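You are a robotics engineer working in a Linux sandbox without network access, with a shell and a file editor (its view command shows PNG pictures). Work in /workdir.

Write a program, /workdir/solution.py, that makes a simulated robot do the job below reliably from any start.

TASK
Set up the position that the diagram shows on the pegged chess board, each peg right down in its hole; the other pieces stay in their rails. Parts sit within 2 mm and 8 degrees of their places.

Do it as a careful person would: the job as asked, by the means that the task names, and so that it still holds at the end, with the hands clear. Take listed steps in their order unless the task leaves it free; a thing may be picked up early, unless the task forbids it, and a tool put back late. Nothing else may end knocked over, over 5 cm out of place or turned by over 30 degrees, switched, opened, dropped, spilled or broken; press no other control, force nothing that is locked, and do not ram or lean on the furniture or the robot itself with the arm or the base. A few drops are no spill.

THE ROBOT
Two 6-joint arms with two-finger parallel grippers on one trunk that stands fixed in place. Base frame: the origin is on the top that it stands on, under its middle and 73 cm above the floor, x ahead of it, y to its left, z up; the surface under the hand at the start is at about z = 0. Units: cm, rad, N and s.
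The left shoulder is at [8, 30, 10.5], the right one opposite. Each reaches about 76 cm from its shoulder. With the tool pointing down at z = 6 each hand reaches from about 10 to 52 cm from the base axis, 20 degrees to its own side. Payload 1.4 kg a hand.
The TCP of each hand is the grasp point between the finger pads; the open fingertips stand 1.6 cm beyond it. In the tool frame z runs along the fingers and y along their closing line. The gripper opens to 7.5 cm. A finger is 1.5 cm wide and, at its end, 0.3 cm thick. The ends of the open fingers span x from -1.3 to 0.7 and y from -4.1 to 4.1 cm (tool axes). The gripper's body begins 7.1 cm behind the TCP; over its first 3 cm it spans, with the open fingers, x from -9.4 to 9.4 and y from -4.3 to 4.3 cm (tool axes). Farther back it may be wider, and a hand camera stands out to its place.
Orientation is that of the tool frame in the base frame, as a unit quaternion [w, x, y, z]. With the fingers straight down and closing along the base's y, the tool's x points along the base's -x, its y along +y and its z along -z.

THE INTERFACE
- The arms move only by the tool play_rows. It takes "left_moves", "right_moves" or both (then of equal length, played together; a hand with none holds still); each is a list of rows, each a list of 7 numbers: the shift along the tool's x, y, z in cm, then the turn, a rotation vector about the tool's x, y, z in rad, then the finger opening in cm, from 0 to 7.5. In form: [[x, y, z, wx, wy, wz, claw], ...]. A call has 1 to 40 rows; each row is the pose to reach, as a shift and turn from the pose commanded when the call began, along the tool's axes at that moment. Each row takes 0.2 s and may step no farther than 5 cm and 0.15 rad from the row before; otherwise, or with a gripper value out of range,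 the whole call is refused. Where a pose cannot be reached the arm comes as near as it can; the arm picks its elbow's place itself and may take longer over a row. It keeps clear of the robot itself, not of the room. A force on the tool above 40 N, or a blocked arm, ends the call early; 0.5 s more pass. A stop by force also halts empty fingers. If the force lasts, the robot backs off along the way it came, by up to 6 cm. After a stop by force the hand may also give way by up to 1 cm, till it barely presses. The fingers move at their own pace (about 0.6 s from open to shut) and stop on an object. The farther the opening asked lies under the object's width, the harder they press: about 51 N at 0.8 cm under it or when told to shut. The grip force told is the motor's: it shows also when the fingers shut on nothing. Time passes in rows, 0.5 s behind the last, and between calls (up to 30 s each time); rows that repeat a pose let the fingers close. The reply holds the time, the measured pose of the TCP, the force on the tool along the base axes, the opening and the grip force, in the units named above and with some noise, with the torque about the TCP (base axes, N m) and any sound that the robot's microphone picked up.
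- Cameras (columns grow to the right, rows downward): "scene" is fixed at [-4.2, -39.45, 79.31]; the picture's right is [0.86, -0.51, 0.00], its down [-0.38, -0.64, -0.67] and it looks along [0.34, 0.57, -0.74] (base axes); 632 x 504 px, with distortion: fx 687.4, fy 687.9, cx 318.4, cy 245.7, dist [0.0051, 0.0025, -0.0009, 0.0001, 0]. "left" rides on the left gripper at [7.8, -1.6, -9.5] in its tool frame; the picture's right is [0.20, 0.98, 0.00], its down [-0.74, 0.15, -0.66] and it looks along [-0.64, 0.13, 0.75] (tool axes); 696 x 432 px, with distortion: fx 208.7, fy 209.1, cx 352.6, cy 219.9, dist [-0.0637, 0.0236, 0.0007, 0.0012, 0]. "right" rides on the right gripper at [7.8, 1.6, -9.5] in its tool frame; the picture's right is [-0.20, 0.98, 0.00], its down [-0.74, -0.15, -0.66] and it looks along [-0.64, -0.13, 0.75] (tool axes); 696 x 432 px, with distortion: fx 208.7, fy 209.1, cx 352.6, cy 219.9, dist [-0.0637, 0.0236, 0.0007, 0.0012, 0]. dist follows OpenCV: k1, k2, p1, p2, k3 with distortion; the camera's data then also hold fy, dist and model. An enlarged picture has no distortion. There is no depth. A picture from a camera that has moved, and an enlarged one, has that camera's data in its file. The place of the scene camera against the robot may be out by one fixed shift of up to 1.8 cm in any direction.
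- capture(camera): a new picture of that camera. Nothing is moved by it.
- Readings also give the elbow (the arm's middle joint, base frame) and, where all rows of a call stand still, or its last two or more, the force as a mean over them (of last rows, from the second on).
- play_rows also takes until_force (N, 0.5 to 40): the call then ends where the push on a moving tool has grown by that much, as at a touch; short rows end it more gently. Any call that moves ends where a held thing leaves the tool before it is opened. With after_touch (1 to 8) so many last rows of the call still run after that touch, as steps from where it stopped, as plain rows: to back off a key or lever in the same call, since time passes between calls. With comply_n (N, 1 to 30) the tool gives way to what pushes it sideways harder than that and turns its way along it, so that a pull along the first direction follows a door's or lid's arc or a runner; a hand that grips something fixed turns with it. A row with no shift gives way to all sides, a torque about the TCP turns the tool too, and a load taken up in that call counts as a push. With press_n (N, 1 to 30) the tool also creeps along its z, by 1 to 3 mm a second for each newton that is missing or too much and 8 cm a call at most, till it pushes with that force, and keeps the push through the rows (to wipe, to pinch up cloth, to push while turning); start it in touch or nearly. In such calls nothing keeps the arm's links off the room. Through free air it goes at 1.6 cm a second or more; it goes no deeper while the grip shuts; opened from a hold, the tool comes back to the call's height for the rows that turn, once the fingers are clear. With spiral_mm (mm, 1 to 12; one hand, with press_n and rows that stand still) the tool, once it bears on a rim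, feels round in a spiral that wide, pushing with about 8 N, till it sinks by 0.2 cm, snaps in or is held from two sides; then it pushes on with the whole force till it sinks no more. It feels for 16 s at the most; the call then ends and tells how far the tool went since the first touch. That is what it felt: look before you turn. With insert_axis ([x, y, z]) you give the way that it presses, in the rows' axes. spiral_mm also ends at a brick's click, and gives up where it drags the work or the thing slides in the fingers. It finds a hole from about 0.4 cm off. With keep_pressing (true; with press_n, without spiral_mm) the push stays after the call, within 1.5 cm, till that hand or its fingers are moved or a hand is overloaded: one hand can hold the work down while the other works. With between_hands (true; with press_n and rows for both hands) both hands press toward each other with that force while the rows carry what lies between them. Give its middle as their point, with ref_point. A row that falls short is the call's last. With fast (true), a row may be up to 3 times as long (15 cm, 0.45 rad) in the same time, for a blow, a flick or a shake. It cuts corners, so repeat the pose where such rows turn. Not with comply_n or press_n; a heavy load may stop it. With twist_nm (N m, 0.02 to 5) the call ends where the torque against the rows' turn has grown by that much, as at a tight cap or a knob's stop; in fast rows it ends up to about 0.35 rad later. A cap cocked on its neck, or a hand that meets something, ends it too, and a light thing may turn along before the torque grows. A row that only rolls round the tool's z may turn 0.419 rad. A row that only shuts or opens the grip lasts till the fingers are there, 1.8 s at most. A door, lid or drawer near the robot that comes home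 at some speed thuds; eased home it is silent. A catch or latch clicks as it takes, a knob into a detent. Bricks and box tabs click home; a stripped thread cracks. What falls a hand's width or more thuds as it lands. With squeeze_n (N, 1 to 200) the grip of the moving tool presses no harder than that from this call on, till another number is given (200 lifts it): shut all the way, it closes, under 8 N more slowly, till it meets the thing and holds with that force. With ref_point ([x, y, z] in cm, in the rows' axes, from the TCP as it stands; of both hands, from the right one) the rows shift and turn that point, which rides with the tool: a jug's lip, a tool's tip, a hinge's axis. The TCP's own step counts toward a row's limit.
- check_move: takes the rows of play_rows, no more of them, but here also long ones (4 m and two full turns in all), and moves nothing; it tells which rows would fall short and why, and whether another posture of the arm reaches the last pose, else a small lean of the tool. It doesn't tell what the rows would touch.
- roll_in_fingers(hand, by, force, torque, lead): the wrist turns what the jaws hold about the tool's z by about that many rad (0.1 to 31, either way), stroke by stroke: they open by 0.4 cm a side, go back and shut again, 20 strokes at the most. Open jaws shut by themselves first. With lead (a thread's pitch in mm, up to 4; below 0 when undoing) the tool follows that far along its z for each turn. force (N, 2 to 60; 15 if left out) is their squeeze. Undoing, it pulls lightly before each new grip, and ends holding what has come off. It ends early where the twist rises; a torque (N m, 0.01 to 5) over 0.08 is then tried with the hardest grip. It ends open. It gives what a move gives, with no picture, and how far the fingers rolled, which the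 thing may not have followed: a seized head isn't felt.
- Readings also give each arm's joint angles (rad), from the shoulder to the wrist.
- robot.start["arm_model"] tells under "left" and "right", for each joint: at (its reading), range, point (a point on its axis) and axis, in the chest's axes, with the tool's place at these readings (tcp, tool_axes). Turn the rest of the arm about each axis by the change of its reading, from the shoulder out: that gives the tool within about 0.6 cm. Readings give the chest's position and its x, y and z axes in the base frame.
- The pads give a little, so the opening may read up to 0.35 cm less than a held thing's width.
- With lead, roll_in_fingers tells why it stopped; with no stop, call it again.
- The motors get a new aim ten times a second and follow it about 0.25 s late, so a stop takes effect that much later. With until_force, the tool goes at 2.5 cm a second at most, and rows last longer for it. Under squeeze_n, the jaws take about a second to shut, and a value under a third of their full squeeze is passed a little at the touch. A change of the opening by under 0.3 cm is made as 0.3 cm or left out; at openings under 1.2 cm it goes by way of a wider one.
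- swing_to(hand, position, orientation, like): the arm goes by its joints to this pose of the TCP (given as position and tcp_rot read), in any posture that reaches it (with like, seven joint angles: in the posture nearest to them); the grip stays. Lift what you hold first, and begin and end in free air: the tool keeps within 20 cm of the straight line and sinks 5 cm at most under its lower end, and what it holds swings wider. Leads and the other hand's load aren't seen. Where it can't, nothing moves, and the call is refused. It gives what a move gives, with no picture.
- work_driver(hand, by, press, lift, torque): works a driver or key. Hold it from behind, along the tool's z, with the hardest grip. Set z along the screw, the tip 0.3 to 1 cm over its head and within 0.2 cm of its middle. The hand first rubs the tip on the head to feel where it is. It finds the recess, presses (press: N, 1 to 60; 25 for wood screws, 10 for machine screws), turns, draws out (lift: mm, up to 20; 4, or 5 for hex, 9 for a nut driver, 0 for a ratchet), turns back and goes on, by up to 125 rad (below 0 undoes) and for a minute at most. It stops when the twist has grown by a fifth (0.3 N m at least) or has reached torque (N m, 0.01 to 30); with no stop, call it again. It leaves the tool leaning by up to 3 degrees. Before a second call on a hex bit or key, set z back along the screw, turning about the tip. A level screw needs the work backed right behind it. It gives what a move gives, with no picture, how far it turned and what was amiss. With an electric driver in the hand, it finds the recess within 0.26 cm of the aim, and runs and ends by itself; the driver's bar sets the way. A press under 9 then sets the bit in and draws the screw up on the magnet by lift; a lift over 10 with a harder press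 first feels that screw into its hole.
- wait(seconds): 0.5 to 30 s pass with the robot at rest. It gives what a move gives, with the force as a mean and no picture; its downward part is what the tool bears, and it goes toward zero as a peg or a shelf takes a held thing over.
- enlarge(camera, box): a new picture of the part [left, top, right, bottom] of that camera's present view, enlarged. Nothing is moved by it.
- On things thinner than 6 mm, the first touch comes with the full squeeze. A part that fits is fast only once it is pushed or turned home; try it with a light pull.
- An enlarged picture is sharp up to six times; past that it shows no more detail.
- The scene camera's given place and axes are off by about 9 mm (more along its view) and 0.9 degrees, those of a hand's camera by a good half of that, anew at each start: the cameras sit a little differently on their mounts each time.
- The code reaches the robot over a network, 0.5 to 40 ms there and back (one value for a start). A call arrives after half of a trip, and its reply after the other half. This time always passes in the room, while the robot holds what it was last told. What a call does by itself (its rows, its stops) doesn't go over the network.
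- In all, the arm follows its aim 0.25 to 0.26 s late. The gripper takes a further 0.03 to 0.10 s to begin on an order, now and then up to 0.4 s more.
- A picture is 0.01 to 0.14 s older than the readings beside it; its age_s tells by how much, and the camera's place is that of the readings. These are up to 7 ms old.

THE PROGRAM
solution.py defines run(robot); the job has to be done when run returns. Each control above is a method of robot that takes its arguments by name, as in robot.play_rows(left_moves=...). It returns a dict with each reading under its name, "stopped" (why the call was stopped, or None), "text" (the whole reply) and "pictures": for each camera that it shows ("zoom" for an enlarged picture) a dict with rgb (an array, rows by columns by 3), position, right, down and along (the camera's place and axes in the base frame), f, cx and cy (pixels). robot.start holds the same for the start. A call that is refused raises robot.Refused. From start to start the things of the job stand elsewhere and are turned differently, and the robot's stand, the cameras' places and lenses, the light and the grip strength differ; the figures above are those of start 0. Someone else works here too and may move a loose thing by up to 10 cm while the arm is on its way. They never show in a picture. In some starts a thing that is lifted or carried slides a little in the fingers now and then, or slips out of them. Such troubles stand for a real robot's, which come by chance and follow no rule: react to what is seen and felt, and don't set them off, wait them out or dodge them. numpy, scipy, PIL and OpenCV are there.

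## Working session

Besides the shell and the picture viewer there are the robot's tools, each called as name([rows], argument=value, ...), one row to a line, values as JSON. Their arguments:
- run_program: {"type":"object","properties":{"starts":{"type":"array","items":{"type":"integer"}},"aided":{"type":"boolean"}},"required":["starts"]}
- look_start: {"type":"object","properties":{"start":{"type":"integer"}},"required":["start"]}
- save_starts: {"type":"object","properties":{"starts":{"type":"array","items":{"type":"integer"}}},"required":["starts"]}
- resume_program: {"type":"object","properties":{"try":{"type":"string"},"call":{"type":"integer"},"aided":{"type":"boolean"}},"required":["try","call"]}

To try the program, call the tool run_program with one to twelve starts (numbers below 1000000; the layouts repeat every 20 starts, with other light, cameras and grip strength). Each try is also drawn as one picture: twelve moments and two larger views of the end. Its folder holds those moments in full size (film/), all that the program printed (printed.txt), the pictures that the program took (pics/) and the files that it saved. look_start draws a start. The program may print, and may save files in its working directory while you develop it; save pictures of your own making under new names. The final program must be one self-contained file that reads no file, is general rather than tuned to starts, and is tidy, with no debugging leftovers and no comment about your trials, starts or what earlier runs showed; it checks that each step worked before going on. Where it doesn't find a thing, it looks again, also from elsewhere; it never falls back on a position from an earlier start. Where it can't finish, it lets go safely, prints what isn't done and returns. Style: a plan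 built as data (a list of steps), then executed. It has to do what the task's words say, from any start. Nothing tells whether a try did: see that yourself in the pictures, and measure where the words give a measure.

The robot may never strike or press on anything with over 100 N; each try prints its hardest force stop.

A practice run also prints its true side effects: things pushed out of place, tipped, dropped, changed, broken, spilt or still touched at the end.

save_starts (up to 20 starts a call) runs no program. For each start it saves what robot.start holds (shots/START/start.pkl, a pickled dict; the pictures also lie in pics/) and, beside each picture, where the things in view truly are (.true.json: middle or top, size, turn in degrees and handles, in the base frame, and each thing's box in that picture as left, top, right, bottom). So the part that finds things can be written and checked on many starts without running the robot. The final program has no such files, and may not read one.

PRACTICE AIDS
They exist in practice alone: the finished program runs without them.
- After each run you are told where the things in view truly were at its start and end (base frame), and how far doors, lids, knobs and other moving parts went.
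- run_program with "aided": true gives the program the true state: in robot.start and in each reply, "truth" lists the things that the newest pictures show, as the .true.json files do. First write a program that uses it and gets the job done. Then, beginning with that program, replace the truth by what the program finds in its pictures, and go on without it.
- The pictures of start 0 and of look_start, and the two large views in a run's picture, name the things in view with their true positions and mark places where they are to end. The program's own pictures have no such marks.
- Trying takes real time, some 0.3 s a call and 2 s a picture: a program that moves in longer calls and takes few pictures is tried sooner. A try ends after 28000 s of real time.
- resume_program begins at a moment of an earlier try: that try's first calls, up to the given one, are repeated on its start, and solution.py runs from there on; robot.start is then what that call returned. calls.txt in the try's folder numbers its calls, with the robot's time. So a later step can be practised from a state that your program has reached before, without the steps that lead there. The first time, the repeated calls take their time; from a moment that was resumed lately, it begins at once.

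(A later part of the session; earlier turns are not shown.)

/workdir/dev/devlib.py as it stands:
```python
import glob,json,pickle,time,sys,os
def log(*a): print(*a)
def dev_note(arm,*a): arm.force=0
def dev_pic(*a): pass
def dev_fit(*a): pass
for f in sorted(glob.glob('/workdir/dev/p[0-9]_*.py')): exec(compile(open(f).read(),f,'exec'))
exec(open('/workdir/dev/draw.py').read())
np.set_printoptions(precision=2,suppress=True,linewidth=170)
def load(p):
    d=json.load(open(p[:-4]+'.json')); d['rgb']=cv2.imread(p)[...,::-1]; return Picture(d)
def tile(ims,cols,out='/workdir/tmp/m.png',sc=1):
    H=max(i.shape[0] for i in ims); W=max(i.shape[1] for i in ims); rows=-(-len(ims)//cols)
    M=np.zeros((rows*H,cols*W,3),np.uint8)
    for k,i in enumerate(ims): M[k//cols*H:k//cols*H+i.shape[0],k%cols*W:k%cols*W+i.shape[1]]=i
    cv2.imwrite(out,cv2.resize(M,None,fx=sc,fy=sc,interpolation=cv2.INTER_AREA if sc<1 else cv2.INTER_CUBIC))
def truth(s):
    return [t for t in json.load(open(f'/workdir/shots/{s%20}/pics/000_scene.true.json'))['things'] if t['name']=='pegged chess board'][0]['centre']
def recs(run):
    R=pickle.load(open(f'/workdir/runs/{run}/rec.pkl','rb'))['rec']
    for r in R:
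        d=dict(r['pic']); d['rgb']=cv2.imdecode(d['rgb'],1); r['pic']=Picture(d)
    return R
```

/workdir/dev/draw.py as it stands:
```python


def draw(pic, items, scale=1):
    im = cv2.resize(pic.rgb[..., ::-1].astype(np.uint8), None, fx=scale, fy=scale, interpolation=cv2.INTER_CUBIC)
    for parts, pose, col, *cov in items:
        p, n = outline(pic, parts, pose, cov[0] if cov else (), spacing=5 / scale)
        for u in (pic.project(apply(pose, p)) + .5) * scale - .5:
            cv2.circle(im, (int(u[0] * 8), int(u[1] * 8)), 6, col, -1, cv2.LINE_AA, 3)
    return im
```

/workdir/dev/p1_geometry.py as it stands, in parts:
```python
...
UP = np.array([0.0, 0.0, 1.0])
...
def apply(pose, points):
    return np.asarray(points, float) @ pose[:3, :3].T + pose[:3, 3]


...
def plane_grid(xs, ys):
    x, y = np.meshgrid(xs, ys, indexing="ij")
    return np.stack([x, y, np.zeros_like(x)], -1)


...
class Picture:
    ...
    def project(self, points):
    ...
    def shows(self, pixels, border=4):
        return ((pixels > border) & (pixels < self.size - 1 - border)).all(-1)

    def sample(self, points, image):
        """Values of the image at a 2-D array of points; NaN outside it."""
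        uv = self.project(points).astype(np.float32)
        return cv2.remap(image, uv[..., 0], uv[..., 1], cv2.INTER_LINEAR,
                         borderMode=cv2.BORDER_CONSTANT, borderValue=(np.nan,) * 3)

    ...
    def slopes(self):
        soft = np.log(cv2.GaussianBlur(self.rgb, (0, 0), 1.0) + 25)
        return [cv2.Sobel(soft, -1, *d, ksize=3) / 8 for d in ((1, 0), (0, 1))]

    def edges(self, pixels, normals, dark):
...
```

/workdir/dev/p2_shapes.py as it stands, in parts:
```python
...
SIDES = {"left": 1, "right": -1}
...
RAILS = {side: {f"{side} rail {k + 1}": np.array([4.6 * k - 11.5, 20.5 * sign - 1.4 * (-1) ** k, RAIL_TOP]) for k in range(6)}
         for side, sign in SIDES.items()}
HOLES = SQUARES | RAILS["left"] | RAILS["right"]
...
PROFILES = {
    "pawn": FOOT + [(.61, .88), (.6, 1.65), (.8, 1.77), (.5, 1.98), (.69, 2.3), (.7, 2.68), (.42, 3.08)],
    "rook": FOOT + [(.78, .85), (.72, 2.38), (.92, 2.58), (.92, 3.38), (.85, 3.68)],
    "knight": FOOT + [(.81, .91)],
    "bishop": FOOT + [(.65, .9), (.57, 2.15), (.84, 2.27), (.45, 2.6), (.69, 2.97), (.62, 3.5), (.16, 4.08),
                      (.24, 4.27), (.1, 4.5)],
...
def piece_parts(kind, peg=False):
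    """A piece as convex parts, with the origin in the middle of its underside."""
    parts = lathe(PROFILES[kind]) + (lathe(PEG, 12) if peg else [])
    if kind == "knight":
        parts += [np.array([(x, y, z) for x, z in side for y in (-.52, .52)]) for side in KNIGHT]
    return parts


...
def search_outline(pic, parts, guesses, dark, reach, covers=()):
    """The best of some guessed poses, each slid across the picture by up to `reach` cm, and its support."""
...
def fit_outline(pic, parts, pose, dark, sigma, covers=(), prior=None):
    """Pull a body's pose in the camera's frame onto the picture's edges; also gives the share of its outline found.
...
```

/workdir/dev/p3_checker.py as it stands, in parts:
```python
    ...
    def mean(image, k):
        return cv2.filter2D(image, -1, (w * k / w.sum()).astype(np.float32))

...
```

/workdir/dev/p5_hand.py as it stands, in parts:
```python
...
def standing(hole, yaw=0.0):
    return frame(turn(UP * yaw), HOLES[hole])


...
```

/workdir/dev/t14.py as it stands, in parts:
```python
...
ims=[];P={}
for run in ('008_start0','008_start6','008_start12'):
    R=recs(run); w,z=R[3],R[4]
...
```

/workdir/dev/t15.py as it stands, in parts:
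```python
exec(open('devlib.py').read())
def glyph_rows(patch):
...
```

```bash
cd /workdir/dev; cat > t16.py <<'E'
exec(open('devlib.py').read())
TRUE={'left':'rook queen pawn king bishop knight'.split(),'right':'bishop rook king knight pawn queen'.split()}
print(list(PROFILES))
for run in ('008_start0','008_start6','008_start12'):
    R=recs(run)
    for side,idx in (('left',(6,7)),('right',(14,15))):
        for k,hole in enumerate(RAILS[side]):
            r=R[idx[k//3]]; pic=r['pic']; dark=side=='right'
            if not pic.shows(pic.project(apply(r['view'],HOLES[hole]+[[0,0,0],[0,0,5]]))).all(): continue
            t=time.time(); S=[];F=[]
            for kind in PROFILES:
                G=[r['view']@standing(hole,y) for y in (np.arange(4)*np.pi/2 if kind=='knight' else [0])]
                g,s=search_outline(pic,piece_parts(kind),G,dark,.35); S.append(s)
                p,sh=fit_outline(pic,piece_parts(kind),g,dark,[.01]*3+[.1]*3); F.append(sh)
            i=list(PROFILES).index(TRUE[side][k]); S=np.array(S);F=np.array(F)
            grey=np.nanmedian(pic.sample(apply(r['view'],HOLES[hole]+np.linspace(.5,2.5,9)[:,None]*UP)[None],pic.grey))
            light=np.nanpercentile(pic.sample(apply(r['view'],plane_grid(*[np.arange(-11,11.1,1)]*2)),pic.grey),80)
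            print(run,side,TRUE[side][k].ljust(7),S,'%.2f'%(S[i]-np.delete(S,i).max()),F,'%.2f'%(F[i]-np.delete(F,i).max()),'%.0f %.0f'%(grey,light),'%.1fs'%(time.time()-t))
E
python t16.py
```

```text
['pawn', 'rook', 'knight', 'bishop', 'queen', 'king']
008_start0 left pawn    [0.87 0.66 0.68 0.68 0.59 0.55] 0.19 [0.54 0.58 0.5  0.54 0.51 0.5 ] -0.04 149 229 0.2s
008_start0 left king    [0.64 0.66 0.61 0.5  0.76 0.86] 0.09 [0.44 0.43 0.45 0.31 0.53 0.46] -0.07 207 234 0.2s
008_start0 left bishop  [0.6  0.64 0.64 0.89 0.56 0.56] 0.25 [0.48 0.48 0.49 0.49 0.43 0.39] -0.00 206 234 0.1s
008_start0 left knight  [0.53 0.59 0.81 0.45 0.52 0.49] 0.21 [0.35 0.43 0.57 0.28 0.28 0.3 ] 0.14 221 234 0.1s
008_start0 right rook    [0.64 0.71 0.67 0.58 0.53 0.5 ] 0.04 [0.56 0.62 0.62 0.52 0.42 0.46] -0.01 19 209 0.3s
008_start0 right king    [0.59 0.65 0.68 0.49 0.61 0.67] -0.01 [0.44 0.46 0.52 0.39 0.49 0.71] 0.19 30 209 0.1s
008_start0 right knight  [0.48 0.56 0.7  0.44 0.4  0.38] 0.14 [0.46 0.49 0.72 0.42 0.36 0.36] 0.24 29 224 0.3s
008_start0 right pawn    [0.88 0.51 0.48 0.47 0.44 0.44] 0.37 [0.92 0.5  0.45 0.45 0.43 0.38] 0.42 37 224 0.1s
008_start0 right queen   [0.53 0.5  0.49 0.51 0.86 0.7 ] 0.16 [0.53 0.43 0.44 0.51 0.84 0.47] 0.32 64 224 0.1s
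008_start6 left pawn    [0.91 0.59 0.66 0.61 0.57 0.52] 0.25 [0.78 0.59 0.55 0.51 0.48 0.45] 0.19 130 212 0.2s
008_start6 left king    [0.63 0.67 0.62 0.5  0.8  0.89] 0.09 [0.45 0.52 0.45 0.39 0.58 0.9 ] 0.32 168 203 0.2s
008_start6 left bishop  [0.59 0.59 0.62 0.91 0.54 0.54] 0.28 [0.53 0.56 0.56 0.63 0.48 0.51] 0.07 176 203 0.1s
008_start6 left knight  [0.49 0.54 0.81 0.43 0.46 0.45] 0.27 [0.34 0.4  0.73 0.33 0.35 0.31] 0.33 173 203 0.1s
008_start6 right rook    [0.65 0.73 0.67 0.59 0.52 0.5 ] 0.06 [0.5  0.59 0.55 0.51 0.42 0.41] 0.04 15 221 0.2s
008_start6 right king    [0.58 0.64 0.69 0.49 0.6  0.68] -0.02 [0.55 0.49 0.6  0.44 0.45 0.72] 0.12 20 221 0.1s
008_start6 right knight  [0.49 0.55 0.77 0.43 0.39 0.37] 0.22 [0.44 0.48 0.84 0.43 0.35 0.37] 0.35 17 207 0.2s
008_start6 right pawn    [0.87 0.48 0.49 0.46 0.39 0.41] 0.38 [0.89 0.47 0.47 0.49 0.39 0.39] 0.40 24 207 0.1s
008_start6 right queen   [0.5  0.46 0.47 0.49 0.8  0.67] 0.13 [0.49 0.38 0.38 0.42 0.77 0.42] 0.28 22 207 0.1s
008_start12 left rook    [0.46 0.76 0.59 0.5  0.39 0.42] 0.17 [0.46 0.85 0.48 0.48 0.31 0.32] 0.36 104 194 0.2s
008_start12 left pawn    [0.92 0.56 0.7  0.6  0.54 0.51] 0.22 [0.75 0.57 0.61 0.57 0.43 0.45] 0.13 117 194 0.1s
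008_start12 left king    [0.64 0.64 0.61 0.48 0.78 0.89] 0.11 [0.43 0.46 0.44 0.34 0.59 0.7 ] 0.11 201 227 0.2s
008_start12 left bishop  [0.58 0.55 0.59 0.9  0.52 0.51] 0.32 [0.43 0.46 0.48 0.68 0.42 0.47] 0.21 187 227 0.1s
008_start12 left knight  [0.45 0.54 0.86 0.4  0.47 0.43] 0.32 [0.32 0.36 0.65 0.29 0.36 0.3 ] 0.28 223 227 0.1s
008_start12 right knight  [0.47 0.48 0.71 0.42 0.46 0.41] 0.23 [0.4  0.49 0.71 0.37 0.46 0.39] 0.22 35 209 0.2s
008_start12 right pawn    [0.83 0.49 0.54 0.52 0.4  0.38] 0.30 [0.85 0.43 0.48 0.33 0.39 0.36] 0.37 36 209 0.1s
008_start12 right queen   [0.52 0.48 0.51 0.52 0.72 0.6 ] 0.12 [0.42 0.32 0.4  0.45 0.57 0.36] 0.12 69 209 0.1s
```

```bash
cd /workdir/dev; cat > t17.py <<'E'
exec(open('devlib.py').read()); exec(open('bundle.py').read())
TRUE={'left':'rook queen pawn king bishop knight'.split(),'right':'bishop rook king knight pawn queen'.split()}
def slopes(pic,mode):
    if mode=='log': soft=np.log(cv2.GaussianBlur(pic.rgb,(0,0),1.0)+25); lev=1
    else:
        v=(pic.rgb/255)**mode; soft=cv2.GaussianBlur(v,(0,0),1.0); lev=(cv2.GaussianBlur(v,(0,0),8)+.1**mode)*mode
    return [cv2.Sobel(soft,-1,*d,ksize=3)/8/lev for d in ((1,0),(0,1))]
for run in ('008_start0','008_start6','008_start12'):
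    R=recs(run)
    for mode in ('log',1,1.5,2.2):
      out=[]
      for side,idx in (('left',(6,7)),('right',(14,15))):
        D=[];SH=[]
        for k,hole in enumerate(RAILS[side]):
            r=R[idx[k//3]]; pic=r['pic']; dark=side=='right'; pic.__dict__['slopes']=slopes(pic,mode); pic.likeness={}
            if not pic.shows(pic.project(apply(r['view'],HOLES[hole]+[[0,0,0],[0,0,5]]))).all(): continue
            kind=TRUE[side][k]; pr=r['view']@standing(hole,-SIDES[side]*np.pi/2)
            g,s=search_outline(pic,piece_parts(kind),[pr],dark,.35)
            p,sh=fit_outline(pic,piece_parts(kind),g,dark,[.004]*3+[.6]*3)
            D.append(norm(p[:3,3])-norm(pr[:3,3])); SH.append(sh)
        out.append('%s depth %s share %.2f'%(side,np.array(D),np.mean(SH)))
      print(run,mode,*out)
E
python t17.py
```

```text
008_start0 log left depth [-0.63 -0.47 -0.59 -0.6 ] share 0.86 right depth [ 0.27  0.21  0.09  0.09 -0.06] share 0.78
008_start0 1 left depth [-0.44 -0.38 -0.43 -0.52] share 0.94 right depth [ 0.16  0.08  0.03  0.02 -0.1 ] share 0.81
008_start0 1.5 left depth [-0.38 -0.35 -0.4  -0.51] share 0.95 right depth [ 0.15  0.08  0.03  0.02 -0.1 ] share 0.81
008_start0 2.2 left depth [-0.32 -0.32 -0.36 -0.46] share 0.95 right depth [ 0.12  0.07  0.02  0.01 -0.11] share 0.82
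008_start6 log left depth [-0.44 -0.3  -0.39 -0.43] share 0.94 right depth [ 0.27  0.2   0.09  0.11 -0.07] share 0.78
008_start6 1 left depth [-0.31 -0.23 -0.29 -0.38] share 0.95 right depth [ 0.13  0.12  0.04  0.06 -0.12] share 0.80
008_start6 1.5 left depth [-0.3  -0.23 -0.27 -0.38] share 0.95 right depth [ 0.11  0.11  0.02  0.06 -0.12] share 0.81
008_start6 2.2 left depth [-0.3  -0.22 -0.28 -0.38] share 0.95 right depth [ 0.07  0.1   0.02  0.06 -0.11] share 0.81
008_start12 log left depth [-0.21 -0.44 -0.33 -0.32 -0.52] share 0.92 right depth [0.25 0.23 0.12] share 0.76
008_start12 1 left depth [-0.19 -0.31 -0.24 -0.25 -0.44] share 0.93 right depth [0.16 0.14 0.04] share 0.78
008_start12 1.5 left depth [-0.19 -0.34 -0.24 -0.28 -0.45] share 0.93 right depth [0.1  0.11 0.  ] share 0.79
008_start12 2.2 left depth [-0.18 -0.34 -0.26 -0.3  -0.47] share 0.93 right depth [ 0.09  0.09 -0.04] share 0.81
```

```bash
cd /workdir/dev; python - <<'E'
s=open('p1_geometry.py').read()
s=s.replace('''        soft = np.log(cv2.GaussianBlur(self.rgb, (0, 0), 1.0) + 25)
        return [cv2.Sobel(soft, -1, *d, ksize=3) / 8 for d in ((1, 0), (0, 1))]
''','''        """The change of each colour from pixel to pixel, as a share of its level around there."""
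        light = (self.rgb / 255) ** 1.6
        soft, level = cv2.GaussianBlur(light, (0, 0), 1), cv2.GaussianBlur(light, (0, 0), 5) + .025
        return [cv2.Sobel(soft, -1, *d, ksize=3) / 13 / level for d in ((1, 0), (0, 1))]
''')
open('p1_geometry.py','w').write(s)
s=open('t16.py').read()
s=s.replace("[.01]*3+[.1]*3","[.01]*3+[.25]*3").replace("'%.0f %.0f'%(grey,light)","'sum %.2f'%((S+F)[i]-np.delete(S+F,i).max())")
open('t16.py','w').write(s)
E
python t16.py
```

```text
['pawn', 'rook', 'knight', 'bishop', 'queen', 'king']
008_start0 left pawn    [0.87 0.63 0.67 0.65 0.56 0.52] 0.20 [0.98 0.56 0.65 0.48 0.54 0.52] 0.33 sum 0.53 0.2s
008_start0 left king    [0.64 0.66 0.61 0.5  0.77 0.86] 0.09 [0.46 0.53 0.54 0.38 0.58 0.93] 0.35 sum 0.44 0.2s
008_start0 left bishop  [0.6  0.59 0.61 0.89 0.54 0.53] 0.28 [0.42 0.49 0.43 0.9  0.33 0.4 ] 0.41 sum 0.71 0.1s
008_start0 left knight  [0.53 0.59 0.81 0.45 0.52 0.5 ] 0.22 [0.38 0.39 0.76 0.32 0.39 0.3 ] 0.37 sum 0.59 0.1s
008_start0 right rook    [0.63 0.69 0.65 0.57 0.52 0.49] 0.04 [0.56 0.7  0.61 0.53 0.46 0.44] 0.09 sum 0.13 0.3s
008_start0 right king    [0.58 0.65 0.67 0.48 0.6  0.67] -0.00 [0.58 0.57 0.61 0.46 0.59 0.71] 0.10 sum 0.10 0.1s
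008_start0 right knight  [0.48 0.55 0.72 0.44 0.39 0.36] 0.17 [0.46 0.53 0.8  0.4  0.35 0.36] 0.27 sum 0.45 0.3s
008_start0 right pawn    [0.88 0.51 0.48 0.47 0.44 0.44] 0.37 [0.94 0.47 0.49 0.46 0.4  0.38] 0.45 sum 0.84 0.1s
008_start0 right queen   [0.53 0.5  0.49 0.5  0.85 0.7 ] 0.15 [0.54 0.42 0.47 0.48 0.92 0.58] 0.34 sum 0.50 0.1s
008_start6 left pawn    [0.91 0.57 0.65 0.59 0.54 0.49] 0.26 [0.97 0.56 0.59 0.44 0.54 0.48] 0.38 sum 0.64 0.2s
008_start6 left king    [0.62 0.66 0.62 0.51 0.8  0.89] 0.09 [0.49 0.55 0.6  0.48 0.61 0.95] 0.34 sum 0.43 0.2s
008_start6 left bishop  [0.6  0.55 0.6  0.9  0.52 0.52] 0.30 [0.53 0.48 0.51 0.92 0.45 0.43] 0.39 sum 0.70 0.1s
008_start6 left knight  [0.49 0.54 0.81 0.43 0.46 0.46] 0.27 [0.38 0.4  0.83 0.34 0.35 0.33] 0.43 sum 0.70 0.1s
008_start6 right rook    [0.64 0.72 0.65 0.57 0.51 0.5 ] 0.07 [0.53 0.65 0.58 0.52 0.44 0.45] 0.07 sum 0.14 0.2s
008_start6 right king    [0.57 0.63 0.68 0.48 0.6  0.68] -0.00 [0.58 0.56 0.64 0.5  0.59 0.72] 0.09 sum 0.09 0.1s
008_start6 right knight  [0.48 0.54 0.78 0.43 0.39 0.36] 0.24 [0.43 0.49 0.87 0.43 0.35 0.37] 0.38 sum 0.62 0.2s
008_start6 right pawn    [0.87 0.48 0.48 0.45 0.39 0.4 ] 0.39 [0.92 0.48 0.48 0.47 0.38 0.37] 0.44 sum 0.82 0.1s
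008_start6 right queen   [0.49 0.45 0.47 0.49 0.8  0.67] 0.13 [0.51 0.42 0.39 0.46 0.81 0.56] 0.25 sum 0.38 0.1s
008_start12 left rook    [0.46 0.76 0.58 0.49 0.39 0.4 ] 0.18 [0.49 0.83 0.5  0.45 0.35 0.35] 0.34 sum 0.51 0.2s
008_start12 left pawn    [0.91 0.55 0.68 0.59 0.53 0.49] 0.24 [0.95 0.51 0.56 0.52 0.5  0.46] 0.39 sum 0.63 0.1s
008_start12 left king    [0.64 0.64 0.61 0.48 0.78 0.88] 0.10 [0.55 0.48 0.59 0.46 0.57 0.94] 0.35 sum 0.47 0.2s
008_start12 left bishop  [0.57 0.53 0.58 0.9  0.5  0.5 ] 0.32 [0.5  0.45 0.47 0.92 0.46 0.46] 0.42 sum 0.74 0.1s
008_start12 left knight  [0.44 0.54 0.85 0.4  0.47 0.43] 0.31 [0.33 0.42 0.9  0.3  0.35 0.37] 0.47 sum 0.78 0.1s
008_start12 right knight  [0.47 0.48 0.71 0.41 0.45 0.41] 0.24 [0.46 0.54 0.79 0.4  0.47 0.42] 0.26 sum 0.50 0.2s
008_start12 right pawn    [0.83 0.5  0.54 0.51 0.4  0.38] 0.30 [0.93 0.49 0.53 0.4  0.41 0.38] 0.40 sum 0.70 0.1s
008_start12 right queen   [0.52 0.47 0.52 0.52 0.72 0.61] 0.11 [0.47 0.37 0.43 0.5  0.65 0.57] 0.08 sum 0.20 0.1s
```

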